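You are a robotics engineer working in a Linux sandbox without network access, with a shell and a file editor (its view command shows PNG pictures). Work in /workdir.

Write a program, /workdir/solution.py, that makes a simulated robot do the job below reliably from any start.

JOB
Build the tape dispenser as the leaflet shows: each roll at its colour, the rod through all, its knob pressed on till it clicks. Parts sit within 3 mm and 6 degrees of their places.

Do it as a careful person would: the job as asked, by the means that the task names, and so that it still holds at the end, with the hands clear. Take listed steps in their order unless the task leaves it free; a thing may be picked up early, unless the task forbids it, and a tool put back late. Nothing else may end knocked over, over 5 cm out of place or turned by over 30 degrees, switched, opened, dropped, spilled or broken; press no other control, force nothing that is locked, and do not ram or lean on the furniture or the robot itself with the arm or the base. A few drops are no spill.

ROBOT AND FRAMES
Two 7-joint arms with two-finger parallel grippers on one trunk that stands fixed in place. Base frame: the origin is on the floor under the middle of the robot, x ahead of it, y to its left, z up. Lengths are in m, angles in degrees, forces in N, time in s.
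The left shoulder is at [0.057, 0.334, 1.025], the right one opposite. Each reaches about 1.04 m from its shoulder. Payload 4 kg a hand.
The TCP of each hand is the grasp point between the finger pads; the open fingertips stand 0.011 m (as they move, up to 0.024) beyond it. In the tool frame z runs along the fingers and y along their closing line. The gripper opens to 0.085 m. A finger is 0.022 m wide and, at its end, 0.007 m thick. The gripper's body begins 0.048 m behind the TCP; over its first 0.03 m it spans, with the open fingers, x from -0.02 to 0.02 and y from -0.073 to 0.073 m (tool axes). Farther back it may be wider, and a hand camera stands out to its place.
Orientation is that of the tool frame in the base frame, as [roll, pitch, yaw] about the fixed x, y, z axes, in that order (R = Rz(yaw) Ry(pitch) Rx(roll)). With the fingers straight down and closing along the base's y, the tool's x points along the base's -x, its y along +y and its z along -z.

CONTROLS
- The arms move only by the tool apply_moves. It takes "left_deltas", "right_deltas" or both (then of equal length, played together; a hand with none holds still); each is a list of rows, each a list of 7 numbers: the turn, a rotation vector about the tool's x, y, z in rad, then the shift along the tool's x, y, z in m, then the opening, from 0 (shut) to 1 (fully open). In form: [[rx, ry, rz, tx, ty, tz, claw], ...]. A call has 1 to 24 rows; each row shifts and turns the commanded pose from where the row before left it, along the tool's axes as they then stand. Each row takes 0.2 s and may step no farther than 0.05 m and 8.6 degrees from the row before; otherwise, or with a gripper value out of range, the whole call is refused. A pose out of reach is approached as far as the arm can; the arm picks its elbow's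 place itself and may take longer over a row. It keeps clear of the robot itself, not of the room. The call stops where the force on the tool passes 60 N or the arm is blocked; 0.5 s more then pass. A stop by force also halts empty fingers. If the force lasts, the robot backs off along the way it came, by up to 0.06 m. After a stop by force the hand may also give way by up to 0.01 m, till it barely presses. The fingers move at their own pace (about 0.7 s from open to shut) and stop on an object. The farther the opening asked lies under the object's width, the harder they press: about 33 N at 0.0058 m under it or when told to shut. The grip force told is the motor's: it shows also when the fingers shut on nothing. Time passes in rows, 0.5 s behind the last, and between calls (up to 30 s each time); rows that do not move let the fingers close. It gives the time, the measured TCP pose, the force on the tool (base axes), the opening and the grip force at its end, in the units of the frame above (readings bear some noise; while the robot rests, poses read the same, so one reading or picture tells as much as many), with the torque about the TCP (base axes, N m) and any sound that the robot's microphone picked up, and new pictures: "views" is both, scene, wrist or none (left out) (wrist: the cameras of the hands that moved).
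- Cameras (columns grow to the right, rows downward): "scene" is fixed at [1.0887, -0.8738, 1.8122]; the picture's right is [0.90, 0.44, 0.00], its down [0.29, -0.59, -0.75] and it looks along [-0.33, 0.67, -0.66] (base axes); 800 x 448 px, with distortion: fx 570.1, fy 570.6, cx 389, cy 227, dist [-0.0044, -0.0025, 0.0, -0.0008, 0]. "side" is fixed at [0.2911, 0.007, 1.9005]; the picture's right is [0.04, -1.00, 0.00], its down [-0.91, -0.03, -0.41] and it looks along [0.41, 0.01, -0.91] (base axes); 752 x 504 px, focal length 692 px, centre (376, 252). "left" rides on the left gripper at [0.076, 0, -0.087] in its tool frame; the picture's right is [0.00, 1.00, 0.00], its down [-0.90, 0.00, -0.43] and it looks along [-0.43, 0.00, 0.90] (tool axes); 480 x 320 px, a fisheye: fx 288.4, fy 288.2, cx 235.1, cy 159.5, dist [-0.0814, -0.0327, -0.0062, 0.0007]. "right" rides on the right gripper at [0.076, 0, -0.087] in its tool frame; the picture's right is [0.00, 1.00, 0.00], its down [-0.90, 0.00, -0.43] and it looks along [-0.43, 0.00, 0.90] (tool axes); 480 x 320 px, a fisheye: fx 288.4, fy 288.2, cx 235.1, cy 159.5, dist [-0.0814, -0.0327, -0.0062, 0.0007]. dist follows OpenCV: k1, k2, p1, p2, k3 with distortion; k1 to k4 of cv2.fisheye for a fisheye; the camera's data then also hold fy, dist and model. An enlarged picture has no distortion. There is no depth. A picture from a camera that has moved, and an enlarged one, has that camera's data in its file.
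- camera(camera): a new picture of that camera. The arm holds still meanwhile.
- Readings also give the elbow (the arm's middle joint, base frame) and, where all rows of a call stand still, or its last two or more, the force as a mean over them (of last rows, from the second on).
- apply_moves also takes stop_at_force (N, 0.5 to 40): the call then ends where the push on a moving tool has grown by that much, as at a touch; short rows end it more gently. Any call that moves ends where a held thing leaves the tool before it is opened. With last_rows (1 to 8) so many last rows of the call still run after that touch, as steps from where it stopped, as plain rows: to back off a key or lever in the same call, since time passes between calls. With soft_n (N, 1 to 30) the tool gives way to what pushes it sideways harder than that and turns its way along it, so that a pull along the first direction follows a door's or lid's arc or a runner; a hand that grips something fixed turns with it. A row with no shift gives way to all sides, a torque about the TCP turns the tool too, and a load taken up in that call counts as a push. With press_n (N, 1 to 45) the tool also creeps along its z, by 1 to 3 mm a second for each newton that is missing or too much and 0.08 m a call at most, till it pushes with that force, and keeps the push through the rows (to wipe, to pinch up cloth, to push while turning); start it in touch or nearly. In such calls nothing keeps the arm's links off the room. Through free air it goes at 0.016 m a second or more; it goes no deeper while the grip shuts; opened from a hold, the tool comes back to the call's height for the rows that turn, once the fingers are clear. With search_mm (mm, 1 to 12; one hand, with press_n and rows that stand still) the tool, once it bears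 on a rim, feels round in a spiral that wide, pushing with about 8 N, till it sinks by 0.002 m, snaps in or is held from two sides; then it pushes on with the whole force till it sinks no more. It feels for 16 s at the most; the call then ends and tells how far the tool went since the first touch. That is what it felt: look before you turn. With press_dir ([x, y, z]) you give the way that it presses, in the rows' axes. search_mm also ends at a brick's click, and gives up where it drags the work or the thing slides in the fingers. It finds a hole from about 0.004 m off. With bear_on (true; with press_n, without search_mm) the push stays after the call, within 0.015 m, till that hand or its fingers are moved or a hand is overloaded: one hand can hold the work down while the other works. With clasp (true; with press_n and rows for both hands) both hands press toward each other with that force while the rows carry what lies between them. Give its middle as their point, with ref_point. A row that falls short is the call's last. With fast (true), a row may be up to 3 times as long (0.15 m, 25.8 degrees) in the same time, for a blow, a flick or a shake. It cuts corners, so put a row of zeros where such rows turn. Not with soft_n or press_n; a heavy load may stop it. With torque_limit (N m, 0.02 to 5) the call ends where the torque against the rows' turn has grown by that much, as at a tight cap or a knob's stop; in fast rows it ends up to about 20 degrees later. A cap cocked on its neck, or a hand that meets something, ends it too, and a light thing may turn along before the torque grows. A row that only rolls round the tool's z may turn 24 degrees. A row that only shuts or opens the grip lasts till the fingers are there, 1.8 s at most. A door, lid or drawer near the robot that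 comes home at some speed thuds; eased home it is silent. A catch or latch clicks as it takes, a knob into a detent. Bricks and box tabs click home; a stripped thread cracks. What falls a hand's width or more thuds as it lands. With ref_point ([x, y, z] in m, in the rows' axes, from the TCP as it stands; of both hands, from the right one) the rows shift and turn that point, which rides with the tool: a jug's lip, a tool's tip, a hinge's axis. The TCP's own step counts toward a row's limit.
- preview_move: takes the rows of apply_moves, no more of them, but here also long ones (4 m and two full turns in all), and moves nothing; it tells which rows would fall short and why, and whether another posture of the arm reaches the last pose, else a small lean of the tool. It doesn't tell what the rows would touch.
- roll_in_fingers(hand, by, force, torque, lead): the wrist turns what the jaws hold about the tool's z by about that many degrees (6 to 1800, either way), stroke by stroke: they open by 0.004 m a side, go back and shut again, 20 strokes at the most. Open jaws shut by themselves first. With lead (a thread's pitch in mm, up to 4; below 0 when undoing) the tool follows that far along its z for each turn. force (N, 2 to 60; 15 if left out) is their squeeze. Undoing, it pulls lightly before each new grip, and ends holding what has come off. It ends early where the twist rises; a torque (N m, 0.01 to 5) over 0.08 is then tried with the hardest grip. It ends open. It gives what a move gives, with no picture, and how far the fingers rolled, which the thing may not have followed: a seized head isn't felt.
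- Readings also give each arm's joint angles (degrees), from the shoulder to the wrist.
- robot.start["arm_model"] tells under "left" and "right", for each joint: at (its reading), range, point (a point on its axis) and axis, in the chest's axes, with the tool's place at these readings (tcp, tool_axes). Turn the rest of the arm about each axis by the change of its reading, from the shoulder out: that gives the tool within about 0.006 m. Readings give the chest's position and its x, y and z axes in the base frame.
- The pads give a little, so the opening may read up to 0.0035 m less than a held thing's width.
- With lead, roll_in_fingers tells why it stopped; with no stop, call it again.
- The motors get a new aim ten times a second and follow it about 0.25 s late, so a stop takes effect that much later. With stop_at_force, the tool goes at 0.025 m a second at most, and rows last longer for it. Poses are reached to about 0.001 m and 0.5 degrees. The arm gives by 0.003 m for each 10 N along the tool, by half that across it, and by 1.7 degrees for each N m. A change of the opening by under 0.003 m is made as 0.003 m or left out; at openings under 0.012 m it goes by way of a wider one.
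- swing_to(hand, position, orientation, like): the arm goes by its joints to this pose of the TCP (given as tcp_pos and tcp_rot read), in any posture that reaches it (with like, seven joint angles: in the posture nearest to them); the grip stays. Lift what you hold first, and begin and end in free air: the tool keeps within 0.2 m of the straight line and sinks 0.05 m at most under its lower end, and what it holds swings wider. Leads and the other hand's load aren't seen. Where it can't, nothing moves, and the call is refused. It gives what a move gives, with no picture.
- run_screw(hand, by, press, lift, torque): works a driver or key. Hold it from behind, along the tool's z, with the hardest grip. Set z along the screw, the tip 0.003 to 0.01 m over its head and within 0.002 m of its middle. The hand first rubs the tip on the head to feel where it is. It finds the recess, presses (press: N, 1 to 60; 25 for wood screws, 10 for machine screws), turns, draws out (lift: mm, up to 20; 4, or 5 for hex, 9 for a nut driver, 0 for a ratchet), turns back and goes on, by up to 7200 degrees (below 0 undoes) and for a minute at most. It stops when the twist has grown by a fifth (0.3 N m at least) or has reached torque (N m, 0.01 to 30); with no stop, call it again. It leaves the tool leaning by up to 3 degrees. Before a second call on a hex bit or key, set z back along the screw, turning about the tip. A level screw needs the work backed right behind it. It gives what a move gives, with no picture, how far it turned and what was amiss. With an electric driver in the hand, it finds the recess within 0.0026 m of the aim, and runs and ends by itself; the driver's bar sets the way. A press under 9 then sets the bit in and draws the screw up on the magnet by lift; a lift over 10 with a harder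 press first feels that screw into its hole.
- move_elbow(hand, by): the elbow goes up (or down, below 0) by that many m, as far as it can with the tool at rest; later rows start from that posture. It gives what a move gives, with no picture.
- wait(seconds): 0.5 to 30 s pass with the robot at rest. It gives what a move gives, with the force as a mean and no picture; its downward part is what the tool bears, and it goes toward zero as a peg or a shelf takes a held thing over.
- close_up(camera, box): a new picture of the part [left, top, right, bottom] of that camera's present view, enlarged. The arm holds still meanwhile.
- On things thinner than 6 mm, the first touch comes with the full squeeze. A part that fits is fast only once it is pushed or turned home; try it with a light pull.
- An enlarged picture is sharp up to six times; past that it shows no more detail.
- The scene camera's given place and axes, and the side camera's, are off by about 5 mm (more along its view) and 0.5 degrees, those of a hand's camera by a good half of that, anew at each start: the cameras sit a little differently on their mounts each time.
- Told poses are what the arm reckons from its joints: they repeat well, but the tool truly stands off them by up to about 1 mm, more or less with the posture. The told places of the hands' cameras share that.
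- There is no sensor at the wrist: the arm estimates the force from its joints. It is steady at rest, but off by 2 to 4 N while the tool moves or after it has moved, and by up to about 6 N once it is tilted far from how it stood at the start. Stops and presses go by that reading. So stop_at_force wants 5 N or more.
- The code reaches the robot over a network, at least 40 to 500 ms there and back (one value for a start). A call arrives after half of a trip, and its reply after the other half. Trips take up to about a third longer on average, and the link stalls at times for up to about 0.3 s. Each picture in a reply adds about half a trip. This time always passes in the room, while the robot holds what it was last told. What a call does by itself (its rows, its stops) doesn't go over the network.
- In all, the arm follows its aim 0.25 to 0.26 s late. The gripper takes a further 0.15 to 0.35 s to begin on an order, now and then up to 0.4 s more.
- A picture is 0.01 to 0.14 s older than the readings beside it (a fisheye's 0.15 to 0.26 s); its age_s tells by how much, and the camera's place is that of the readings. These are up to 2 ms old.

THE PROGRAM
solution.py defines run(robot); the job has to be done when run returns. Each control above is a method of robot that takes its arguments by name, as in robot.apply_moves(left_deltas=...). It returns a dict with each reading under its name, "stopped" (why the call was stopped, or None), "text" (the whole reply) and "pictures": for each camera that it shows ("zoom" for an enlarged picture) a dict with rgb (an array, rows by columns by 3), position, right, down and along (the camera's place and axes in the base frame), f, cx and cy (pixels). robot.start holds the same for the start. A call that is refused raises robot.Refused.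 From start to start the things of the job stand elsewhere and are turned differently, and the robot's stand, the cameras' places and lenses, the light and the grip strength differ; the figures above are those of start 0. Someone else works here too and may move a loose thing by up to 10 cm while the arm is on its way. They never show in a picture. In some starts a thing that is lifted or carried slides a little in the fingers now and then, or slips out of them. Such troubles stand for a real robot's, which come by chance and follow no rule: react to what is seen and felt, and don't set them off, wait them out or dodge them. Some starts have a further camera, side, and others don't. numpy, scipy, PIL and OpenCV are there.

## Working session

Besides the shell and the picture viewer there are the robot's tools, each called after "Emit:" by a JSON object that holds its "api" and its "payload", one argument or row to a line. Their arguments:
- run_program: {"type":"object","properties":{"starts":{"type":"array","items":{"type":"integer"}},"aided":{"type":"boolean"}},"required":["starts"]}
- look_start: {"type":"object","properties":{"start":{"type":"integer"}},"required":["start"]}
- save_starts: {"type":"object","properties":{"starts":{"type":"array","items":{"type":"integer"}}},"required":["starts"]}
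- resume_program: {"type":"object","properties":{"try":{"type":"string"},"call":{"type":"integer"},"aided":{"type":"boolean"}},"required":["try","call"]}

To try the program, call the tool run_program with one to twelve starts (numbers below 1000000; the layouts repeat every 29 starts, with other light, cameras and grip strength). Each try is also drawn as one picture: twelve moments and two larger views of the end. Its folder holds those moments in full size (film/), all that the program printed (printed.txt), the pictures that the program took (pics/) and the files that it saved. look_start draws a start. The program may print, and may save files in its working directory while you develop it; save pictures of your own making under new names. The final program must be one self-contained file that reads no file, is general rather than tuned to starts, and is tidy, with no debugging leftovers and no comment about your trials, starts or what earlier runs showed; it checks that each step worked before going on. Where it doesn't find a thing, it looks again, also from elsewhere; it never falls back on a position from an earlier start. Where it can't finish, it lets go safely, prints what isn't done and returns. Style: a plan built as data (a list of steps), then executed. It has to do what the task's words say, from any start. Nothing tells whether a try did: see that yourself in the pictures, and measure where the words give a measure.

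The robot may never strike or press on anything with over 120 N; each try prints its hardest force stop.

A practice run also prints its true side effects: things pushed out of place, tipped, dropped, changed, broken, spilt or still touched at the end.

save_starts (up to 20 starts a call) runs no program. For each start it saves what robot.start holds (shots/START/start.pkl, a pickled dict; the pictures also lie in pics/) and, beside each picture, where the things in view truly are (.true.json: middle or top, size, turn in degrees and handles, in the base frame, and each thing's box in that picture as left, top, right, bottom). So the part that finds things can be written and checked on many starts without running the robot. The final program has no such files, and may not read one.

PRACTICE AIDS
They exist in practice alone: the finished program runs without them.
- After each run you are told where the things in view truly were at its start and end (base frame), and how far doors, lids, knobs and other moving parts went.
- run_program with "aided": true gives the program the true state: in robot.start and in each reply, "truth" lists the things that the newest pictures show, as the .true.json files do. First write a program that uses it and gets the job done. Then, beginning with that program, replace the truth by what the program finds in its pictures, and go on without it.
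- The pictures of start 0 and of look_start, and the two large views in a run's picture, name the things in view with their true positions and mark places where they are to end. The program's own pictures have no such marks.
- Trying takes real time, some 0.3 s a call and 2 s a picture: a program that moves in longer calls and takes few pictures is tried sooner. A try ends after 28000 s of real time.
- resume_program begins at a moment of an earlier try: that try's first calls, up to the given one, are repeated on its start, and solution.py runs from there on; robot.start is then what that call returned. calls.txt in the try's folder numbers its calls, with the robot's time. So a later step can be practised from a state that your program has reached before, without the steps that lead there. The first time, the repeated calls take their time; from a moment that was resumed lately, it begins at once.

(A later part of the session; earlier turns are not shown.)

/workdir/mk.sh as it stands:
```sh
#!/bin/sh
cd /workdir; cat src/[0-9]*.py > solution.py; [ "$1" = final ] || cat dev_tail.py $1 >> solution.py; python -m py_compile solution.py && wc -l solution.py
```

```bash
cd /workdir && ./mk.sh final && sed -n 1,480p solution.py
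```

```text
1717 solution.py
"""Builds the tape dispenser: partitions, rolls, rod and knob, in the leaflet's order."""

import functools
import itertools
from dataclasses import dataclass

import cv2
import numpy as np
from scipy.linalg import eigh
from scipy.optimize import least_squares
from scipy.spatial import ConvexHull
from scipy.spatial.transform import Rotation


# ---------------------------------------------------------------- geometry

def pose(position=(0, 0, 0), rotation=np.eye(3)):
    matrix = np.eye(4)
    matrix[:3, :3], matrix[:3, 3] = rotation, position
    return matrix


def turn(axis, degrees):
    return pose(rotation=Rotation.from_euler(axis, degrees, degrees=True).as_matrix())


def shift(x=0.0, y=0.0, z=0.0):
    return pose((x, y, z))


def lean(degrees):
    """Tips downward fingers forward."""
    return turn("y", -degrees)


def twist(vector):
    """The pose with this shift (first three) and rotation vector (last three)."""
    return pose(vector[:3], Rotation.from_rotvec(vector[3:]).as_matrix())


def inv(frame):
    return pose(-frame[:3, :3].T @ frame[:3, 3], frame[:3, :3].T)


def apply(frame, points):
    return np.asarray(points) @ frame[:3, :3].T + frame[:3, 3]


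def unit(vectors):
    return vectors / np.maximum(np.linalg.norm(vectors, axis=-1, keepdims=True), 1e-12)


def rotation_between(a, b):
    return Rotation.from_matrix(a[:3, :3].T @ b[:3, :3]).as_rotvec()


def gap(a, b):
    """Distance (m) and angle (degrees) between two poses."""
    return np.linalg.norm(a[:3, 3] - b[:3, 3]), np.degrees(np.linalg.norm(rotation_between(a, b)))


def halfway(a, b):
    return pose((a[:3, 3] + b[:3, 3]) / 2, a[:3, :3] @ Rotation.from_rotvec(rotation_between(a, b) / 2).as_matrix())


def heading(frame):
    """The yaw, in degrees, that the frame's y axis has from the base's y."""
    return np.degrees(np.arctan2(-frame[0, 1], frame[1, 1]))


def upright(position, yaw):
    return pose(position) @ turn("z", yaw)


class Solid:
    """A convex solid."""

    def __init__(self, vertices, planes=None, surface=None):
        self.vertices = vertices
        self.planes = np.unique(ConvexHull(vertices).equations.round(6), axis=0) if planes is None else planes
        self.surface = np.vstack([vertices, self.creases[0]]) if surface is None else surface

    def at(self, frame):
        return Solid(apply(frame, self.vertices), self.planes @ inv(frame), apply(frame, self.surface))

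    def distance(self, points):
        return (points @ self.planes[:, :3].T + self.planes[:, 3]).max(-1)

    def hides(self, points, eye, grown=0.0):
        """Which points lie in or behind the solid, as seen from the eye."""
        near = self.planes[:, :3] @ eye + self.planes[:, 3] - grown
        far = points @ self.planes[:, :3].T + self.planes[:, 3] - grown
        with np.errstate(divide="ignore", invalid="ignore"):
            cut = near / (near - far)
        enter = np.where((near > 0) & (far <= 0), cut, 0).max(1)
        leave = np.where((near <= 0) & (far > 0), cut, 1).min(1)
        return ~((near > 0) & (far > 0)).any(1) & (enter < leave)

    def creases(self):
        """Points along the edges, each with the normals of its two faces and its stretch of the edge."""
        hull = ConvexHull(self.vertices)
        spacing = np.ptp(self.vertices, axis=0).max() / 10
        found = []
        for face, corners in enumerate(hull.simplices):
            for corner, neighbour in enumerate(hull.neighbors[face]):
                normals = hull.equations[[face, neighbour], :3]
                if face < neighbour and normals[0] @ normals[1] < 0.999:
                    start, end = self.vertices[np.delete(corners, corner)]
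                    count = max(round(np.linalg.norm(end - start) / spacing), 1)
                    way = (end - start) / count
                    found += [(start + way * (i + 0.5), *normals, way) for i in range(count)]
        return np.array(found).swapaxes(0, 1)


def box(size, centre=(0, 0, 0)):
    return Solid(np.array(list(itertools.product((-0.5, 0.5), repeat=3))) * size + centre)


def disc(y, radius, sides=24):
    return lathe((y, radius), (1.0001 * y, radius), sides=sides)


def lathe(*profile, sides=24):
    """A body of revolution about y, from (y, radius) pairs."""
    angles = np.linspace(0, 2 * np.pi, sides, endpoint=False)
    return Solid(np.vstack([np.c_[r * np.cos(angles), np.full(sides, y), r * np.sin(angles)] for y, r in profile]))


# ---------------------------------------------------------------- measures
# Every part's y axis runs along the rod once it is built in. The base's origin is the middle of its
# underside, with the marks on its -x side; the rod's is the middle of its head; the others' their middle.

TABLE = 0.74
WORK_AREA = np.array([(0.50, -0.60), (0.92, 0.72)])
CLEAR_HEIGHT = TABLE + 0.085        # above everything that stands there

BASE_SIZE = (0.104, 0.208, 0.024)
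PITCH = 0.0347
SLOTS = [PITCH * (2.5 - i) for i in range(6)]       # from left to right
CRADLES = [PITCH * (2 - i) for i in range(5)]
MARK_X, MARK_SIZE = -0.0445, (0.012, 0.024, 0.00001)
PARTITION_SIZE, PARTITION_SEAT, PARTITION_TOP = (0.070, 0.006, 0.054), 0.035, 0.062
HOLE_HEIGHT, HOLE_RADIUS = 0.0467, 0.0052
ROLL_RADIUS, ROLL_WIDTH, ROLL_SEAT, CORE_RADIUS = 0.028, 0.0195, 0.042, 0.0142
ROLL_RELEASE = 0.0478               # the pads do not fit between the partitions
ROD_RADIUS, ROD_TIP, HEAD_HALF = 0.004, 0.204, 0.010
KNOB_RADIUS, KNOB_HALF, KNOB_DEPTH = 0.011, 0.011, 0.012
ROD_HOME = SLOTS[-1] - PARTITION_SIZE[1] / 2 - HEAD_HALF
ROD_REST = 0.045                    # the height at which the rod lies in the holes
KNOB_ON_ROD = ROD_TIP + KNOB_HALF - KNOB_DEPTH
KNOB_TRIES = [(0, 0), (0, 0.0012), (0, -0.0012), (0.0012, 0.0005), (-0.0012, 0.0005), (0, 0.0024), (0, -0.0024)]

OPEN, PAD_LENGTH = 0.085, 0.0375
UPPER_ARM, FOREARM, WRIST_LENGTH = 0.4208, 0.3144, 0.3095
MOUNT = pose((0.0763, 0, -0.0867), Rotation.from_euler("zxy", (90, 0, -25.5), degrees=True).as_matrix())
CAMERA_AHEAD = pose(rotation=np.diag([1.0, -1.0, -1.0]))    # fingers down, closing along y, camera on the far side


# ---------------------------------------------------------------- pictures

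class Picture:
    """A white-balanced picture with its camera's pose (x right, y down, z along) and lens."""

    def __init__(self, data, frame, white=(128, 128, 128), fingers=()):
        self.frame, self.eye, self.fingers = frame, frame[:3, 3], list(fingers)
        self.rgb = data["rgb"].astype(np.float32) / np.float32(white)
        self.size = np.array(self.rgb.shape[1::-1])
        self.focal = np.array([data["f"], data.get("fy", data["f"])])
        self.centre = np.array([data["cx"], data["cy"]]) - 0.5
        self.model, self.dist = data.get("model"), data.get("dist")

    def project(self, points):
        local = (np.asarray(points) - self.eye) @ self.frame[:3, :3]
        flat = local[..., :2] / np.maximum(local[..., 2:], 1e-4)
        if self.model == "fisheye":
            radius = np.maximum(np.linalg.norm(flat, axis=-1, keepdims=True), 1e-9)
            angle = np.minimum(np.arctan(radius), 1.2)
            flat = flat * angle * np.polyval([*self.dist[::-1], 1], angle**2) / radius
        return flat * self.focal + self.centre

    def ground(self, pixels, heights):
        """Where the pixels' lines of sight come down to these heights."""
        flat = (pixels - self.centre) / self.focal
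        if self.model == "fisheye":
            flat = cv2.fisheye.undistortPoints(flat[None], np.eye(3), np.array(self.dist))[0]
        sights = np.c_[flat, np.ones(len(flat))] @ self.frame[:3, :3].T
        return self.eye + sights * ((heights - self.eye[2]) / np.minimum(sights[:, 2], -1e-3))[:, None]

    def shows(self, pixels, margin=0):
        return np.all((pixels >= margin) & (pixels <= self.size - 1 - margin), axis=-1)

    def sees(self, points, obstacles):
        hidden = [solid.hides(points, self.eye) for solid in [*obstacles, *self.fingers]]
        return self.shows(self.project(points), 2) & ~np.any(hidden, axis=0)

    def colours(self, points):
        return sample(self.rgb, self.project(points))

    def pixels_per_metre(self, point):
        return self.focal[0] / np.linalg.norm(point - self.eye)


def sample(image, pixels):
    grid = np.float32(pixels).reshape(-1, pixels.shape[-2], 2)
    values = cv2.remap(image, grid, None, cv2.INTER_LINEAR, borderMode=cv2.BORDER_REPLICATE)
    return values.reshape(pixels.shape[:-1] + image.shape[2:])


# ---------------------------------------------------------------- looks: how well colours suit a thing, from 0 to 1

def chroma(colours):
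    logs = np.log(colours + 0.02)
    return np.stack([logs[..., 0] - logs[..., 1], logs[..., 2] - logs[..., 1]], axis=-1)


def table_white(rgb):
    """The colour of the grey table: the commonest tint of the picture."""
    colours = rgb[20:240:2, ::2].reshape(-1, 3).astype(np.float32)
    white = np.median(colours, axis=0)
    for width in (0.15, 0.1, 0.06, 0.04, 0.04):
        misses = np.linalg.norm(chroma(colours / white), axis=1)
        white = np.median(colours[misses <= max(width, np.percentile(misses, 5))], axis=0)
    return white


def tinted(tint, width):
    return lambda colours: np.clip(1.2 - 1.2 * np.linalg.norm(chroma(colours) - tint, axis=-1) / width, 0, 1)


def ramp(colours, none, full):
    return np.clip(np.log((colours.mean(-1) + 0.02) / none) / np.log(full / none), 0, 1)


def white_look(colours):
    return tinted((0.02, 0.02), 0.25)(colours) * ramp(colours, 0.45, 1.5)


def black_look(colours):
    return np.maximum(tinted((0.02, 0.05), 0.27)(colours) * ramp(colours, 1.2, 0.33), ramp(colours, 0.32, 0.2))


def not_wood(colours):
    return 1 - BASE_LOOK(colours)


def mark_look(colour):
    return tinted(COLOURS[colour], 0.35 if colour == "white" else 0.65)


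def edge_score(look, inside, outside):
    contrast = np.linalg.norm(outside - inside, axis=-1) / (inside.mean(-1) + outside.mean(-1) + 0.05)
    return np.maximum(look(inside) - look(outside), look(inside) * np.minimum(1.5 * contrast, 0.45))


BASE_LOOK = tinted((0.29, -0.5), 0.45)
PARTITION_LOOK = tinted((0.17, -0.32), 0.28)
HEAD_LOOK = tinted((0.31, -0.35), 0.35)
STEEL_ON_WOOD = tinted((0.0, 0.05), 0.35)
CORE_LOOK = tinted((0.27, -0.32), 0.35)
COLOURS = {"white": (0.02, 0.02), "red": (1.09, -0.04), "yellow": (0.17, -1.1),
           "green": (-0.53, -0.5), "blue": (-0.38, 0.58)}


# ---------------------------------------------------------------- fitting outlines to pictures

@dataclass
class Piece:
    """A convex piece of a thing, and its look (none: it only hides). wanted picks the usable points of its outline."""
    solid: Solid
    look: object = None
    hides: bool = True
    wanted: object = None


@dataclass
class Fit:
    frame: np.ndarray
    share: float      # part of the outline in view on which an edge was found
    support: float    # the same for those stretches of it that fix the worst-fixed way of moving
    count: float      # of the points on which an edge was found, per picture


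def outline(vertices, eye, spacing):
    """Points on the silhouette of a convex piece as seen from the eye, with their tangents."""
    along = unit(vertices.mean(0) - eye)
    across = unit(np.cross(along, np.eye(3)[np.argmin(abs(along))]))
    local = (vertices - eye) @ np.column_stack([across, np.cross(along, across), along])
    flat = local[:, :2] / np.maximum(local[:, 2:], 1e-3)
    ring = cv2.convexHull(np.float32(flat * 1000), returnPoints=False).ravel()
    starts, sides = vertices[ring], vertices[np.roll(ring, -1)] - vertices[ring]
    seen = np.linalg.norm(flat[np.roll(ring, -1)] - flat[ring], axis=1) * local[:, 2].mean()
    ends = np.cumsum(seen)
    places = np.arange(spacing / 2, ends[-1], spacing)
    side = np.searchsorted(ends, places)
    part = 1 - (ends[side] - places) / seen[side]
    return starts[side] + sides[side] * part[:, None], unit(sides[side])


def find_edges(picture, pixels, normals, look, reach):
    """The best edge within reach (pixels) along each outward normal: its offset, and whether there is one."""
    step = max(reach / 14, 0.7)
    offsets = np.arange(-np.ceil(reach / step) - 4, np.ceil(reach / step) + 5) * step
    lines = pixels[:, None] + normals[:, None] * offsets[:, None]
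    tangents = normals[:, None, ::-1] * (1, -1)
    colours = np.mean([sample(picture.rgb, lines + tangents * k) for k in (-2, -1, 0, 1, 2)], axis=0)
    inside = (colours[:, :-8] + colours[:, 1:-7]) / 2
    outside = (colours[:, 7:-1] + colours[:, 8:]) / 2
    change = outside - inside
    steep = np.linalg.norm(colours[:, 5:-3] - colours[:, 3:-5], axis=2)
    sharp = steep / (np.linalg.norm(change, axis=2) + 0.05)
    score = edge_score(look, inside, outside) * np.clip(sharp, 0, 1)
    best = np.argmax(score * (1 - 0.35 * (offsets[4:-4] / offsets[-5])**2), axis=1)
    rows = np.arange(len(pixels))[:, None]
    window = best[:, None] + np.arange(1, 7)
    rise = np.einsum("nkc,nc->nk", np.diff(colours, axis=1)[rows, window], change[rows[:, 0], best])
    rise = np.maximum(rise, 0)**2 + 1e-12
    found = ((offsets[window] + step / 2) * rise).sum(1) / rise.sum(1)
    return found, score[rows[:, 0], best] > 0.12


def edge_matches(picture, pieces, frame, reach, obstacles):
    """For the outline points in view (in the thing's frame): normal, edge position along it, and validity."""
    eye = apply(inv(frame), picture.eye)
    solids = [solid.at(inv(frame)) for solid in [*obstacles, *picture.fingers]]
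    matches = []
    for piece in (piece for piece in pieces if piece.look):
        middle = piece.solid.vertices.mean(0)
        scale = picture.pixels_per_metre(apply(frame, middle))
        points, tangents = outline(piece.solid.vertices, eye, max(0.0012, 3 / scale))
        pixels = picture.project(apply(frame, points))
        keep = picture.shows(pixels, 5)
        if piece.wanted:
            keep &= piece.wanted(points)
        for other in pieces:
            if other is not piece and other.hides:
                keep &= ~other.solid.hides(points, eye, -0.0003)
        for solid in solids:
            keep &= ~solid.hides(points, eye, 0.0005)
        if not keep.any():
            continue
        points, tangents, pixels = points[keep], tangents[keep], pixels[keep]
        normals = unit(picture.project(apply(frame, points + 1e-4 * tangents)) - pixels)[:, ::-1] * (1, -1)
        inward = picture.project(apply(frame, points + 0.01 * (middle - points))) - pixels
        normals *= -np.sign((normals * inward).sum(1, keepdims=True))
        offsets, valid = find_edges(picture, pixels, normals, piece.look, max(reach * scale, 1.5))
        matches.append((points, normals, (pixels * normals).sum(1) + offsets, valid))
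    return [np.concatenate(column) for column in zip(*matches)] if matches else None


def fit_pose(pictures, pieces, guess, freedom, obstacles=(), reaches=(0.006, 0.003, 0.0015, 0.0008)):
    """Moves a thing's pose until its outline lies on the pictures' edges.

    freedom: how far it may be off the guess, along (m) and about (degrees) its own x, y and z."""
    spread = np.r_[freedom[:3], np.radians(freedom[3:])]
    free = spread > 0

    def placed(values):
        vector = np.zeros(6)
        vector[free] = values * spread[free]
        return guess @ twist(vector)

    def misses(values, matches):
        frame = placed(values)
        return np.concatenate([((picture.project(apply(frame, points)) * normals).sum(1) - edges) / scale
                               for picture, scale, points, normals, edges, _ in matches])

    values, valid, errors = np.zeros(free.sum()), np.zeros(0, bool), np.zeros(0)
    for reach in reaches:
        frame, matches = placed(values), []
        for picture in pictures:
            match = edge_matches(picture, pieces, frame, reach, obstacles)
            if match:
                matches.append((picture, picture.pixels_per_metre(frame[:3, 3]), *match))
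        valid = np.concatenate([match[-1] for match in matches] + [np.zeros(0, bool)])
        if valid.sum() < 8:
            return Fit(guess, 0.0, 0.0, 0)
        noise = reach / 4

        def cost(values):
            scaled = misses(values, matches)[valid] / noise
            return np.r_[np.sign(scaled) * np.sqrt(np.log1p(scaled**2)), values]

        values = least_squares(cost, values, max_nfev=25).x
        errors = abs(misses(values, matches))
    tolerance = max(0.0005, 1.2 / min(match[1] for match in matches))
    good = valid & (errors < tolerance)
    slopes = np.array([misses(values + step, matches) - misses(values, matches) for step in 0.1 * np.eye(len(values))])
    found, expected = (part @ part.T + 2e-8 * np.eye(len(values)) for part in (slopes[:, good], slopes))
    return Fit(placed(values), good.mean(), eigh(found, expected)[0][0], good.sum() / len(pictures))


# ---------------------------------------------------------------- searching pictures for a thing

RANDOM = np.random.default_rng(0)


def look_map(picture, look, covers):
    """Per pixel, the worth of having it inside a thing's outline and the cost of having it just outside."""
    values = np.float32(look(cv2.GaussianBlur(picture.rgb, (0, 0), 0.7)))
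    values[picture.rgb.max(-1) < 0.03] = 0
    covered = np.zeros(values.shape, np.uint8)
    for solid in [*covers, *picture.fingers]:
        pixels = np.clip(picture.project(solid.surface), -2000, 2000)
        hull = cv2.convexHull(np.int32(pixels.round()))
        cv2.fillConvexPoly(covered, hull, 1)
        cv2.polylines(covered, [hull], True, 1, 3)
    both = np.where(covered[..., None], np.float32([0.12, 0]), values[..., None])
    return np.pad(cv2.GaussianBlur(both, (0, 0), 0.8), ((1, 1), (1, 1), (0, 0)))


def rate(frames, solid, picture, worth):
    """For each pose, how much better the look suits the inside of the solid's outline than the outside."""
    points, first, second, stretches = solid.creases
    eyes = np.einsum("nji,nj->ni", frames[:, :3, :3], picture.eye - frames[:, :3, 3])
    facing = [eyes @ normals.T - (points * normals).sum(1) for normals in (first, second)]
    n, k = np.nonzero(facing[0] * facing[1] < 0)
    outward = unit(first[k] * abs(facing[1][n, k, None]) + second[k] * abs(facing[0][n, k, None]))
    inward = solid.vertices.mean(0) - points[k]
    rim = np.minimum(0.004 / np.linalg.norm(inward, axis=1, keepdims=True), 0.2)
    probes = points[k] + np.stack([0.003 * outward, rim * inward, 2 * rim * inward, 0.45 * inward])
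    pixels = picture.project(np.einsum("mij,pmj->pmi", frames[n, :3, :3], probes) + frames[n, :3, 3])
    columns, rows = np.moveaxis(np.clip(pixels + 1.5, 0, picture.size + 1).astype(int), -1, 0)
    gains = worth[rows[1:], columns[1:], 0].mean(0) - worth[rows[0], columns[0], 1]
    lengths = np.linalg.norm(np.cross(stretches[k], unit(eyes[n] - points[k])), axis=1)
    return np.bincount(n, lengths * gains, len(frames)) / (np.bincount(n, lengths, len(frames)) + 1e-9)


def best_apart(places, scores, distance, count):
    """Indices of the best places, no two of them nearer than the distance."""
    order, chosen = np.argsort(-scores), []
    while len(order) and len(chosen) < count:
        chosen.append(order[0])
        order = order[np.linalg.norm(places[order] - places[order[0]], axis=1) > distance]
    return np.array(chosen, int)


def first_guesses(part, picture, worth, region, tumbled):
    """Poses at those places in the region where the part's look stands out."""
    solid, count = part.pieces[0].solid, 16000 if tumbled else 5000
    blur = np.ptp(solid.vertices, axis=0).max() * picture.focal[0] / (picture.eye[2] - TABLE) / 2
    values = worth[1:-1, 1:-1, 1]
    rows, columns = np.indices(values.shape).reshape(2, -1)
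    pixels = np.c_[columns, rows].astype(float)
    weights = np.maximum(values - cv2.blur(values, (int(2 * blur) + 1,) * 2), 0).ravel().astype(float)**2 + 1e-9
    weights *= region(picture.ground(pixels, TABLE + 0.025)) + 1e-9
    pixels = pixels[RANDOM.choice(len(pixels), count, p=weights / weights.sum())]
    angles = RANDOM.uniform(-180, 180, (count, 3)) * (0, 0, 1)
    if tumbled:
        pixels += RANDOM.normal(0, blur / 2, pixels.shape) * (RANDOM.random((count, 1)) < 0.5)     # its middle may be a hole
        angles[:, :2] = RANDOM.uniform(-1, 1, (count, 2)) * (180, part.tumble)
        angles[::2, :2] = 90 * np.round(angles[::2, :2] / 90)
    frames = np.tile(np.eye(4), (count, 1, 1))
    frames[:, :3, :3] = Rotation.from_euler("yxz", angles, degrees=True).as_matrix()
    heights = np.full(count, TABLE + part.height)
    if tumbled:
        heights = TABLE - (frames[:, 2, :3] @ solid.vertices.T).min(1) + np.minimum(RANDOM.exponential(0.015, count), 0.065)
    frames[:, :3, 3] = picture.ground(pixels, heights)
    return frames


def anywhere(points):
    return np.all((points[:, :2] > WORK_AREA[0]) & (points[:, :2] < WORK_AREA[1]), axis=1)


def around(frames, radius):
    centres = np.array([frame[:2, 3] for frame in frames])
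    return lambda points: np.linalg.norm(points[:, None, :2] - centres, axis=2).min(1) < radius


def search(part, pictures, covers, region=anywhere, tumbled=False, count=1, apart=0.025):
    """The likeliest poses of the part with their scores, best first. Unless tumbled, it stands as it was laid out."""
    maps = [(piece.solid, picture, look_map(picture, piece.look, covers))
            for piece in part.pieces if piece.hides and piece.look for picture in pictures]
    corners = np.vstack([solid.vertices for solid, _, _ in maps])

    def scored(frames, maps=maps):
        sunk = np.maximum(TABLE - frames[:, 2, 3] - (frames[:, 2, :3] @ corners.T).min(1), 0)
        return np.mean([rate(frames, *entry) for entry in maps], axis=0) - 30 * sunk - ~region(frames[:, :3, 3])
```

```bash
cd /workdir && sed -n 481,980p solution.py
```

```text
    def best_of(trials):
        scores = scored(trials.reshape(-1, 4, 4)).reshape(trials.shape[:2])
        return trials[np.arange(len(trials)), scores.argmax(1)], scores.max(1)

    frames = first_guesses(part, *maps[0][1:], region, tumbled)
    scores = scored(frames, maps[:len(pictures)])
    frames = frames[best_apart(frames[:, :3, 3], scores, 0.004 if tumbled else 0.007, 24 + 6 * count)]
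    spins = np.array([turn("z", yaw) for yaw in np.arange(0, 360, np.degrees(0.006 / abs(corners).max()))])
    trials = spins @ frames[:, None]
    trials[..., 3] = frames[:, None, :, 3]
    frames, scores = best_of(trials)
    freedom = np.ones(6) if tumbled else np.array([1, 1, 0, 0, 0, 1])
    for size in np.geomspace(0.009, 0.0005, 20 if tumbled else 10):
        shape = (len(frames), 24, 6)
        steps = RANDOM.normal(size=shape) * RANDOM.integers(0, 2, shape) * size * freedom
        steps[:, 0] = 0
        moves = np.tile(np.eye(4), shape[:2] + (1, 1))
        moves[..., :3, 3] = steps[..., :3]
        spin = Rotation.from_rotvec(steps[..., 3:].reshape(-1, 3) / abs(corners).max())
        moves[..., :3, :3] = spin.as_matrix().reshape(shape[:2] + (3, 3))
        frames, scores = best_of(frames[:, None] @ moves)
    middles = frames[:, :3] @ np.r_[corners.mean(0), 1]
    return [(scores[i], frames[i]) for i in best_apart(middles, scores, apart, count)]


# ---------------------------------------------------------------- the parts

@dataclass(eq=False)
class Part:
    kind: str
    pieces: list
    height: float                   # of its origin over the table, as it is laid out
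    round: bool = False             # about its y axis
    tumble: float = 180             # how far that axis may be from level after a fall
    colour: str = ""
    details: list = ()              # more edges, which tell how it lies after a fall
    frame: np.ndarray = None
    doubtful: bool = True           # it has to be looked for
    hole: tuple = None              # middles of the opening that tells its two ways round apart, and its radius
    rest: np.ndarray = None         # its frame on its stand
    place: np.ndarray = None        # in the base's frame, once it is built in

    def __str__(self):
        return f"{self.colour} {self.kind}".strip()

    def solids(self, frame=None):
        return [piece.solid.at(self.frame if frame is None else frame) for piece in self.pieces if piece.hides]

    def corners(self, frame=None):
        return np.vstack([solid.vertices for solid in self.solids(frame)])

    def freedom(self, along, about):
        return (*np.broadcast_to(along, 3), *(np.broadcast_to(about, 3) * (1, not self.round, 1)))

    def suits(self, fit):
        return (fit.share > 0.4 and fit.count >= 15 and fit.support > {"base": 0.5, "rod": 0.04}.get(self.kind, 0.15)
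                and self.corners(fit.frame)[:, 2].min() > TABLE - 0.005)


def base_pieces(colours=None):
    length, width, height = BASE_SIZE
    looks = [mark_look(colour) for colour in colours] if colours else [not_wood] * len(CRADLES)
    return [Piece(box((length, width, height - 0.001), (0, 0, height / 2 + 0.0005)), BASE_LOOK)] + [
        Piece(box(MARK_SIZE, (MARK_X, y, height + 0.0005)), look, hides=False) for y, look in zip(CRADLES, looks)]


def partition_part():
    mouths = [(0, side * PARTITION_SIZE[1] / 2, HOLE_HEIGHT - PARTITION_SEAT) for side in (1, -1)]
    return Part("partition", [Piece(box(PARTITION_SIZE), PARTITION_LOOK)], 0.031, hole=(mouths, HOLE_RADIUS))


def roll_part(colour):
    faces = (-ROLL_WIDTH / 2, ROLL_WIDTH / 2)
    look = white_look if colour == "white" else mark_look(colour)
    pieces = [Piece(lathe(*((y, ROLL_RADIUS) for y in faces), sides=32), look)]
    details = [Piece(disc(y, radius, 32), inside, hides=False)
               for y in faces for radius, inside in ((ROLL_RADIUS, look), (CORE_RADIUS, CORE_LOOK))]
    return Part("roll", pieces, 0.032, round=True, colour=colour, details=details)


def rod_part(steel=white_look):
    head = lathe((-HEAD_HALF, 0.0085), (0.0025 - HEAD_HALF, 0.011), (HEAD_HALF - 0.0012, 0.011), (HEAD_HALF, 0.0098))
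    shaft = lathe((0, ROD_RADIUS), (ROD_TIP - 0.0025, ROD_RADIUS), (ROD_TIP, 0.0015), sides=16)
    pieces = [Piece(head, HEAD_LOOK), Piece(shaft, steel, wanted=lambda points: np.arange(len(points)) % 4 == 0)]
    return Part("rod", pieces, 0.018, round=True, tumble=8)       # the shiny shaft's outline counts for less


def knob_part():
    body = lathe((-KNOB_HALF, KNOB_RADIUS - 0.0002), (KNOB_HALF - 0.002, KNOB_RADIUS), (KNOB_HALF, 0.0088))
    return Part("knob", [Piece(body, black_look)], 0.015, round=True, hole=([(0, -KNOB_HALF, 0)], ROD_RADIUS))


def end_face(side):
    """What a hand sees of the outermost partition from that side, in the base's frame."""
    y = side * SLOTS[0]
    mouth = disc(y + side * PARTITION_SIZE[1] / 2, HOLE_RADIUS).at(shift(z=HOLE_HEIGHT))
    return [Piece(mouth, lambda colours: ramp(colours, 1.0, 0.15), hides=False),
            Piece(box(PARTITION_SIZE, (0, y, PARTITION_SEAT)), PARTITION_LOOK, hides=False,
                  wanted=lambda points: points[:, 2] > BASE_SIZE[2] + 0.002)]


def tray(row, width, offset, rim=0.011):
    """Floor and rims of the tray on which a row of parts stands, that far ahead of its middle."""
    frame = row @ shift(x=-offset)
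    return [solid.at(frame) for solid in [box((0.2, width, 0.008))]
            + [box((0.005, width, 2 * rim), (x, 0, 0)) for x in (-0.098, 0.098)]
            + [box((0.2, 0.005, 2 * rim), (0, y, 0)) for y in (0.002 - width / 2, width / 2 - 0.002)]]


def on_table(frame):
    return upright((*frame[:2, 3], TABLE), heading(frame))


def row_frame(parts):
    places = np.array([part.frame[:2, 3] for part in parts])
    return upright((*places.mean(0), TABLE), -np.degrees(np.arctan(np.polyfit(*places.T[::-1], 1)[0])))


def partition_stand(partitions):
    row = row_frame(partitions)
    return tray(row, 0.26, 0.035) + [box((0.052, 0.013, 0.032), (0, 0.038 * (i - 2.5), 0)).at(row) for i in range(6)]


def roll_stand(rolls):
    row = row_frame(rolls)
    return tray(row, 0.27, 0.039) + [box((0.004, 0.226, 0.024), (x, 0, 0)).at(row) for x in (-0.0205, 0.0205)]


def rod_stand(rod):
    forks = [(0, 0.024, 0.014), (-0.008, 0.008, 0.019), (0.008, 0.008, 0.019)]
    return [box((width, 0.008, 2 * height), (x, y, 0)).at(on_table(rod.frame))
            for x, width, height in forks for y in (0.047, 0.157)]


def knob_stand(knob):
    return [box((0.023, 0.03, 0.016)).at(on_table(knob.frame))]


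# ---------------------------------------------------------------- the gripper, in the tool frame

def fingertip(width):
    """How far the fingers reach beyond the TCP at this opening."""
    return 0.011 + 0.057 * (np.sqrt(1 - (width / 0.114 - 0.095)**2) - 0.759)


def pad_dip(degrees):
    """How far a leaning pad's rounded corner lies under the middle of its tip."""
    return 0.006 * np.sin(np.radians(abs(degrees))) + 0.005 * (1 - np.cos(np.radians(degrees)))


def pad(face, tip):
    arc = np.linspace(0, np.pi / 2, 6)
    corner = np.c_[0.006 + 0.005 * np.cos(arc), tip - 0.005 + 0.005 * np.sin(arc)]
    profile = np.vstack([corner, corner * (-1, 1), [(0.011, tip - PAD_LENGTH), (-0.011, tip - PAD_LENGTH)]])
    return Solid(np.vstack([np.insert(profile, 1, face + np.sign(face) * depth, axis=1) for depth in (0, 0.0066)]))


@functools.cache
def gripper(millimetres):
    """At this opening: the two pads, then the rest of the fingers, the body and the camera."""
    tip, half = fingertip(millimetres / 1000), millimetres / 2000 + 0.0001
    back = [(0.007, half + 0.006, tip - 0.008), (0.007, half + 0.011, tip - 0.008), (0.008, half + 0.014, tip - 0.02),
            (0.008, half + 0.006, tip - 0.04), (0.008, half + 0.017, tip - 0.04)]
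    links = [(0.0135, half + 0.001, tip - 0.039), (0.0135, half + 0.017, tip - 0.039), (0.0135, half + 0.032, tip - 0.046),
             (0.02, half / 4 + 0.004, -0.05), (0.02, 0.062 + half / 4, -0.05)]
    return ([pad(side * half, tip) for side in (1, -1)]
            + [Solid(np.vstack([np.array(corners) * (x, side, 1) for x in (1, -1)]))
               for corners in (back, links) for side in (1, -1)]
            + [box((0.04, 0.124 + half / 2, 0.03), (0, 0, -0.064)), box((0.084, 0.094, 0.14), (0, 0, -0.148)),
               box((0.06, 0.06, 0.05), (0.072, 0, -0.105))])


def gripper_at(tool, width):
    return [solid.at(tool) for solid in gripper(round(width * 1000))]


def pad_pieces(width):
    """The outlines of the fully open pads, where they stand against the background."""
    face, tip = width / 2 + 0.0001, 0.011

    def against_background(points):
        x, y, z = points.T
        inner = (x < 0.005) & (abs(y) < face + 0.0015) & ((z > tip - PAD_LENGTH + 0.001) | (x < -0.0108))
        return inner | (z > tip - 0.009)

    return [Piece(pad(side * face, tip), lambda colours: ramp(colours, 1.3, 0.25), wanted=against_background)
            for side in (1, -1)]


# ---------------------------------------------------------------- grasps

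@dataclass
class Grasp:
    tool: np.ndarray        # in the part's frame
    width: float
    opening: float          # on the way in
    cost: float = 0.0


def grasp_at(point, orientation, width, opening, cost=0.0):
    """The grasp whose closed pads have the middle of their tips at the point."""
    return Grasp(shift(*point) @ orientation @ CAMERA_AHEAD @ shift(z=-fingertip(width)), width, opening, cost)


LEANS = range(20, 60, 5)
GRASPS = {
    "partition": [grasp_at((0.005, 0, z), lean(angle), PARTITION_SIZE[1], opening, cost)
                  for angle in LEANS for z, opening, cost in ((0.005, 0.024, 0), (0.012, 0.02, 0.3), (0.018, 0.016, 0.8))],
    "roll": [grasp_at((0.004, 0, z + pad_dip(angle)), lean(angle), ROLL_WIDTH, opening, cost)
             for angle in LEANS for z, opening, cost in ((0.016, 0.036, 0), (0.016, 0.028, 0.7), (0.022, 0.028, 1.5))],
    "rod": [grasp_at((0, y, z), turn("z", -90) @ lean(-30), 2 * KNOB_RADIUS, 0.036, cost)
            for y, z, cost in ((-0.0045, -0.006, 0), (-0.0045, -0.003, 0.3), (-0.0015, -0.004, 0.5))],
    "knob": [grasp_at((0, 0.004, -0.0022), turn("z", 90) @ lean(-15), 2 * KNOB_RADIUS, 0.036)],
}
REGRIPS = {
    "rod": [grasp_at((0, y, z), turn("z", yaw) @ lean(angle), 2 * ROD_RADIUS, 0.02, 10 * abs(y - 0.09) + cost)
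            for yaw in (90, -90) for angle in (-20, 0) for y in (0.027, 0.072, 0.09, 0.11, 0.13)
            for z, cost in ((-0.0055, 0), (-0.003, 0.7))],
    "knob": [grasp_at((0, side * y, -0.002), turn("z", side * 90) @ lean(angle), 2 * KNOB_RADIUS, 0.032, 50 * y)
             for side in (1, -1) for angle in (-45, -35, 0) for y in (0.002, 0.006, 0.01)]
    + [grasp_at((x, 0, -0.002), turn("z", yaw), 2 * KNOB_HALF, 0.032, 0.3 + 30 * abs(x))
       for yaw in (0, 180) for x in (0, 0.006, -0.006)]
    + [grasp_at((0, 0, -0.002), turn("z", yaw), 0.028, 0.037, 0.8) for yaw in range(0, 360, 30) if yaw % 90],
}
BACKINGS = {"rod": grasp_at((0, -HEAD_HALF - 0.0087, -0.006), turn("z", -90) @ lean(-30), 0, 0).tool,
            "knob": grasp_at((0, KNOB_HALF + 0.012, -0.0022), turn("z", 90) @ lean(-15), 0, 0).tool}


def edge_grasps(part):
    """Grasps across the edges of a partition or roll that lies on a face."""
    if part.round:
        spans, depths, offsets = [(spin, 2 * ROLL_RADIUS) for spin in range(0, 360, 30)], (0.007, 0.002, -0.002), (0,)
    else:
        spans = [(spin, PARTITION_SIZE[0 if spin % 180 else 2]) for spin in range(0, 360, 90)]
        depths, offsets = (0.007, 0.004, 0.0015), (0, 0.012, -0.012, 0.02, -0.02)
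    grasps = []
    for (spin, width), face, angle, depth, offset in itertools.product(spans, (0, 180), range(-45, 60, 15), depths, offsets):
        cost = 40 * (depths[0] - depth) + 8 * abs(offset) + abs(angle) / 300
        grasp = grasp_at((offset, 0, pad_dip(angle) - depth), lean(angle), width, width + 0.013, cost)
        grasp.tool = turn("z", face) @ turn("y", spin) @ turn("x", -90) @ grasp.tool
        grasps.append(grasp)
    return grasps


def levelled(frame):
    """The frame turned about its y axis until its x axis is level."""
    across = np.cross(frame[:3, 1], (0, 0, 1))
    if np.linalg.norm(across) < 0.01:
        return frame
    return pose(frame[:3, 3], np.column_stack([unit(across), frame[:3, 1], np.cross(unit(across), frame[:3, 1])]))


def laid_down(part, frame):
    """The nearest pose in which the part lies or stands squarely on the table."""
    frame = levelled(frame) if part.round else frame
    axis = np.argmax(abs(frame[2, :3]))
    tipping = Rotation.align_vectors([(0, 0, 1)], [np.sign(frame[2, axis]) * frame[:3, axis]])[0]
    frame = pose(frame[:3, 3], tipping.as_matrix() @ frame[:3, :3])
    return shift(z=TABLE + 0.002 - part.corners(frame)[:, 2].min()) @ frame


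def likenesses(part, frame):
    """The frames that describe the same lie of the part."""
    if part.kind in ("rod", "knob"):
        return [levelled(frame) @ lean(angle) for angle in range(-45, 50, 5)]
    frame = levelled(frame) if part.round else frame
    return [frame, frame @ turn("z", 180)]


def has_tumbled(part):
    return abs(part.frame[2, 1]) > 0.2 or (not part.round and part.frame[2, 2] < 0.97)


def leans_on(part, other):
    if part is other or part.doubtful or not has_tumbled(part):
        return False
    return min(solid.distance(mine.surface).min() for solid in other.solids() for mine in part.solids()) < 0.005


def way_out(tool):
    """The steepest way up along the pads."""
    return unit(np.array([0, 0, 1]) - tool[2, 1] * tool[:3, 1])


def clearance(tool, grasp, obstacles, approach):
    """The least distance between the gripper and the obstacles, on its way in to this pose and as it shuts."""
    least = np.inf
    near = [solid for solid in obstacles if solid.distance(tool[:3, 3]) < 0.2]
    theirs = np.vstack([solid.surface for solid in near] + [np.full(3, 10.0)])
    for back, opening in [(0, grasp.width)] + [(back, grasp.opening) for back in (0, 0.008, 0.02, 0.04)]:
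        solids = gripper_at(shift(*back * approach) @ tool, opening)
        ours = np.vstack([solid.surface for solid in solids])
        least = min(least, ours[:, 2].min() - TABLE, *(solid.distance(ours).min() for solid in near),
                    *(solid.distance(theirs).min() for solid in solids))
        if least < 0:
            break
    return least


def meeting_frame(left, right, position, forward):
    """The pose at which a part is passed between tools that hold it so: they form a V that leans forward."""
    down, across = unit(left[:3, 2] + right[:3, 2]), unit(right[:3, 2] - left[:3, 2])
    return pose(position) @ lean(forward) @ pose(rotation=np.array([np.cross(down, across), across, -down]))


# ---------------------------------------------------------------- the hands

class Trouble(Exception):
    """A step did not work out."""


class Hand:
    NATURAL = np.array([0.0, 40.0, 0.0, 90.0, 0.0, 40.0, 0.0])

    def __init__(self, robot, name):
        self.robot, self.name = robot, name
        self.side = 1 if name == "left" else -1
        self.model = robot.start["arm_model"][name]
        self.chest = pose(robot.start["chest position"], np.array(robot.start["chest axes"]).T)
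        self.shoulder = apply(self.chest, self.model["point"][1])
        self.home = shift(0.6, 0.3 * self.side, 1.0) @ lean(25) @ CAMERA_AHEAD
        self.aside = shift(0.48, 0.46 * self.side, 1.03) @ lean(25) @ CAMERA_AHEAD
        self.mount, self.white, self.lens = MOUNT, (128, 128, 128), None
        self.load = self.held = self.grasp = self.taken_at = None
        self.read(robot.start)
        self.aim, self.opening = self.tcp.copy(), min(self.width, OPEN)

    def read(self, reply):
        turned = Rotation.from_euler("xyz", reply[f"{self.name}_tcp_rot"], degrees=True)
        self.tcp = pose(reply[f"{self.name}_tcp_pos"], turned.as_matrix())
        self.force = np.array(reply[f"{self.name}_contact_force"])
        self.width = reply[f"{self.name}_grip_width"]
        self.joints = np.array(reply[f"{self.name}_joint angles"])
        if reply.get("stopped"):
            self.aim = self.tcp.copy()
        if self.load and self.width < self.grasp.width - 0.004:
            lost, self.load = self.load, None
            lost.doubtful = True
            raise Trouble(f"the {lost} slipped out of the {self.name} hand")
        if self.load:
            self.load.frame = self.tcp @ self.held

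    # ---- kinematics

    def tool_at(self, joints):
        frame = self.chest
        for angle, zero, point, axis in zip(joints, self.model["at"], self.model["point"], self.model["axis"]):
            rotation = cv2.Rodrigues(np.radians(angle - zero) * np.array(axis))[0]
            frame = frame @ pose(point - rotation @ point, rotation)
        return frame @ pose(self.model["tcp"], np.array(self.model["tool_axes"]).T)

    def posture_for(self, target):
        """Joint angles that come nearest to the target with the elbow up and the wrist unwound."""
        def misses(joints):
            tool = self.tool_at(joints)
            return np.r_[1000 * (tool[:3, 3] - target[:3, 3]), 200 * rotation_between(tool, target),
                         (joints - self.NATURAL) * (0.002, 0.002, 0.02, 0.002, 0.005, 0.002, 0.002)]
        bounds = (np.array(self.model["range"]) + (5, -5)).T
        return least_squares(misses, self.NATURAL, bounds=bounds, max_nfev=60).x

    def effort(self, target):
        """How awkward the pose is: tilted, twisted, near the arm's full stretch, or with the wrist bent back."""
        reach = apply(target, (0, 0, -WRIST_LENGTH)) - self.shoulder
        stretch = np.linalg.norm(reach)
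        if not 0.3 < stretch < 0.725 or target[2, 2] > -0.35:
            return np.inf
        forearm = np.arcsin(reach[2] / stretch) - np.arccos((FOREARM**2 + stretch**2 - UPPER_ARM**2) / (2 * FOREARM * stretch))
        bend = np.degrees(forearm - np.arctan2(target[2, 2], target[:2, 2] @ unit(reach[:2])))
        return 1 + target[2, 2] + 0.1 * (1 - target[0, 0]) + 50 * max(stretch - 0.685, 0) + max(1 - bend / 20, 0)

    def reaches(self, target):
        distance, angle = gap(self.tool_at(self.posture_for(target)), target)
        return distance < 0.001 and angle < 0.5

    def solids(self):
        return gripper_at(self.tcp, self.width)

    def above(self, target, height=CLEAR_HEIGHT):
        """The pose over the target at which the hand and its load are clear of everything."""
        points = [solid.vertices for solid in gripper_at(target, self.grasp.width if self.load else self.opening)]
        if self.load:
            points.append(self.load.corners(target @ self.held))
        return shift(z=max(height - np.vstack(points)[:, 2].min(), 0)) @ target

    # ---- moving

    def rows(self, target, step=0.04, count=1):
        """Rows that lead from the commanded pose straight to the target."""
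        distance, angle = gap(self.aim, target)
        count = max(count, int(np.ceil(max(distance / step, angle / 7))))
        spin, way = rotation_between(self.aim, target) / count, (target[:3, 3] - self.aim[:3, 3]) / count
        rows = []
        for i in range(count):
            axes = self.aim[:3, :3] @ Rotation.from_rotvec(spin * i).as_matrix()
            rows.append([*map(float, spin), *map(float, axes.T @ way), self.opening / OPEN])
        self.aim = target.copy()
        return rows

    def still(self, count=1):
        return [[0.0] * 6 + [self.opening / OPEN]] * count

    def play(self, rows, **options):
        """Plays rows, and tells whether they ran to their end."""
        for first in range(0, len(rows), 24):
            reply = self.robot.apply_moves(**{f"{self.name}_deltas": rows[first:first + 24]}, **options)
            self.read(reply)
            if reply["stopped"]:
                return False
        return True

    def feel(self, target, step=0.005, force=6):
        """Moves straight to the target unless it touches something first; tells whether it got there."""
        return self.play(self.rows(target, step) + self.still(), stop_at_force=force)

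    def move(self, target, step=0.04):
        """Moves straight to the target through free air."""
        for _ in range(2):
            ended = self.play(self.rows(target, step) + self.still(3))
            distance, angle = gap(self.tcp, target)
            if distance < 0.003 and angle < 1.5:
                self.aim = halfway(self.aim, self.tcp)      # part of a small miss is friction, which does not last
                return
            self.aim = self.tcp.copy()
            if not ended:
                break
        raise Trouble(f"the {self.name} hand did not get where it was sent")

    def rise(self):
        clear = self.above(self.aim)
        if clear[2, 3] > self.aim[2, 3] + 0.001:
            self.move(clear, 0.025)

    def go(self, target):
        """Travels over everything to the target, or as low over it as is clear."""
        self.rise()
        if abs(self.joints[2]) > 85 or abs(self.joints[4]) > 100:       # the arm has wound itself up
            self.play(self.rows(self.above(self.aim, CLEAR_HEIGHT + 0.08)))
            self.swing(self.aside)
        target = self.above(target)
        distance, angle = gap(self.aim, target)
        if angle > 75:
            middle = self.tool_at((self.joints + self.posture_for(target)) / 2)
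            self.move(self.above(pose(halfway(self.aim, target)[:3, 3], middle[:3, :3])))
        if distance > 0.001 or angle > 0.5:
            self.move(target)

    def swing(self, target):
        """Goes by the joints into the natural posture for a high target."""
        orientation = Rotation.from_matrix(target[:3, :3]).as_euler("xyz", degrees=True)
        self.read(self.robot.swing_to(hand=self.name, position=target[:3, 3].tolist(),
                                      orientation=orientation.tolist(), like=self.posture_for(target).tolist()))
        self.aim = self.tcp.copy()
        self.move(target)

    def grip(self, opening):
        self.opening = opening
        self.play(self.still())

    def take(self, part, grasp):
        """Shuts the fingers on the part and checks by their opening that they have it."""
        self.grip(0)
        if abs(self.width - grasp.width) > 0.0035:
            part.doubtful = True
            self.grip(min(max(grasp.opening, self.width + 0.008), OPEN))
            raise Trouble(f"the fingers did not close on the {part} as they should")
        self.load, self.grasp, self.held, self.taken_at = part, grasp, inv(grasp.tool), self.tcp

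    def release(self, margin=0.01):
        self.load = None
        self.opening = min(self.width + margin, OPEN)
        self.play(self.still(5))

    # ---- looking

    def look(self, points=None, margin=14):
        """A picture from the hand's camera; with points, enlarged to the part that shows them."""
        frame = self.tcp @ self.mount
        if points is None:
            data = self.robot.camera(camera=self.name)["pictures"][self.name]
        else:
            whole = Picture(self.lens, frame)
            pixels = whole.project(points)
            low = np.clip(pixels.min(0) - margin, 0, whole.size - 60)
            high = np.clip(pixels.max(0) + margin, low + 60, whole.size)
            data = self.robot.close_up(camera=self.name, box=[int(value) for value in (*low, *high)])["pictures"]["zoom"]
        return Picture(data, frame, self.white, self.solids()[:6])

    def face(self, point, view):
        """Takes the camera to this offset from the point, or as near to it as the arm stretches."""
        for back in sorted(np.arange(-0.2, 0.3, 0.02), key=abs):
            offset = np.subtract(view, (back, 0, 0))
            angle = np.clip(17 + np.degrees(np.arctan2(-offset[0], offset[2])), 0, 55)
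            tool = pose(point + offset, (lean(angle) @ CAMERA_AHEAD @ self.mount)[:3, :3]) @ inv(self.mount)
            if self.effort(self.above(tool)) < 1:
                return self.go(tool)
        raise Trouble(f"the {self.name} hand cannot look there")

    def calibrate(self):
        """Takes the white balance from the table, and the camera's true mount from the open fingers."""
        self.lens = self.robot.camera(camera=self.name)["pictures"][self.name]
```

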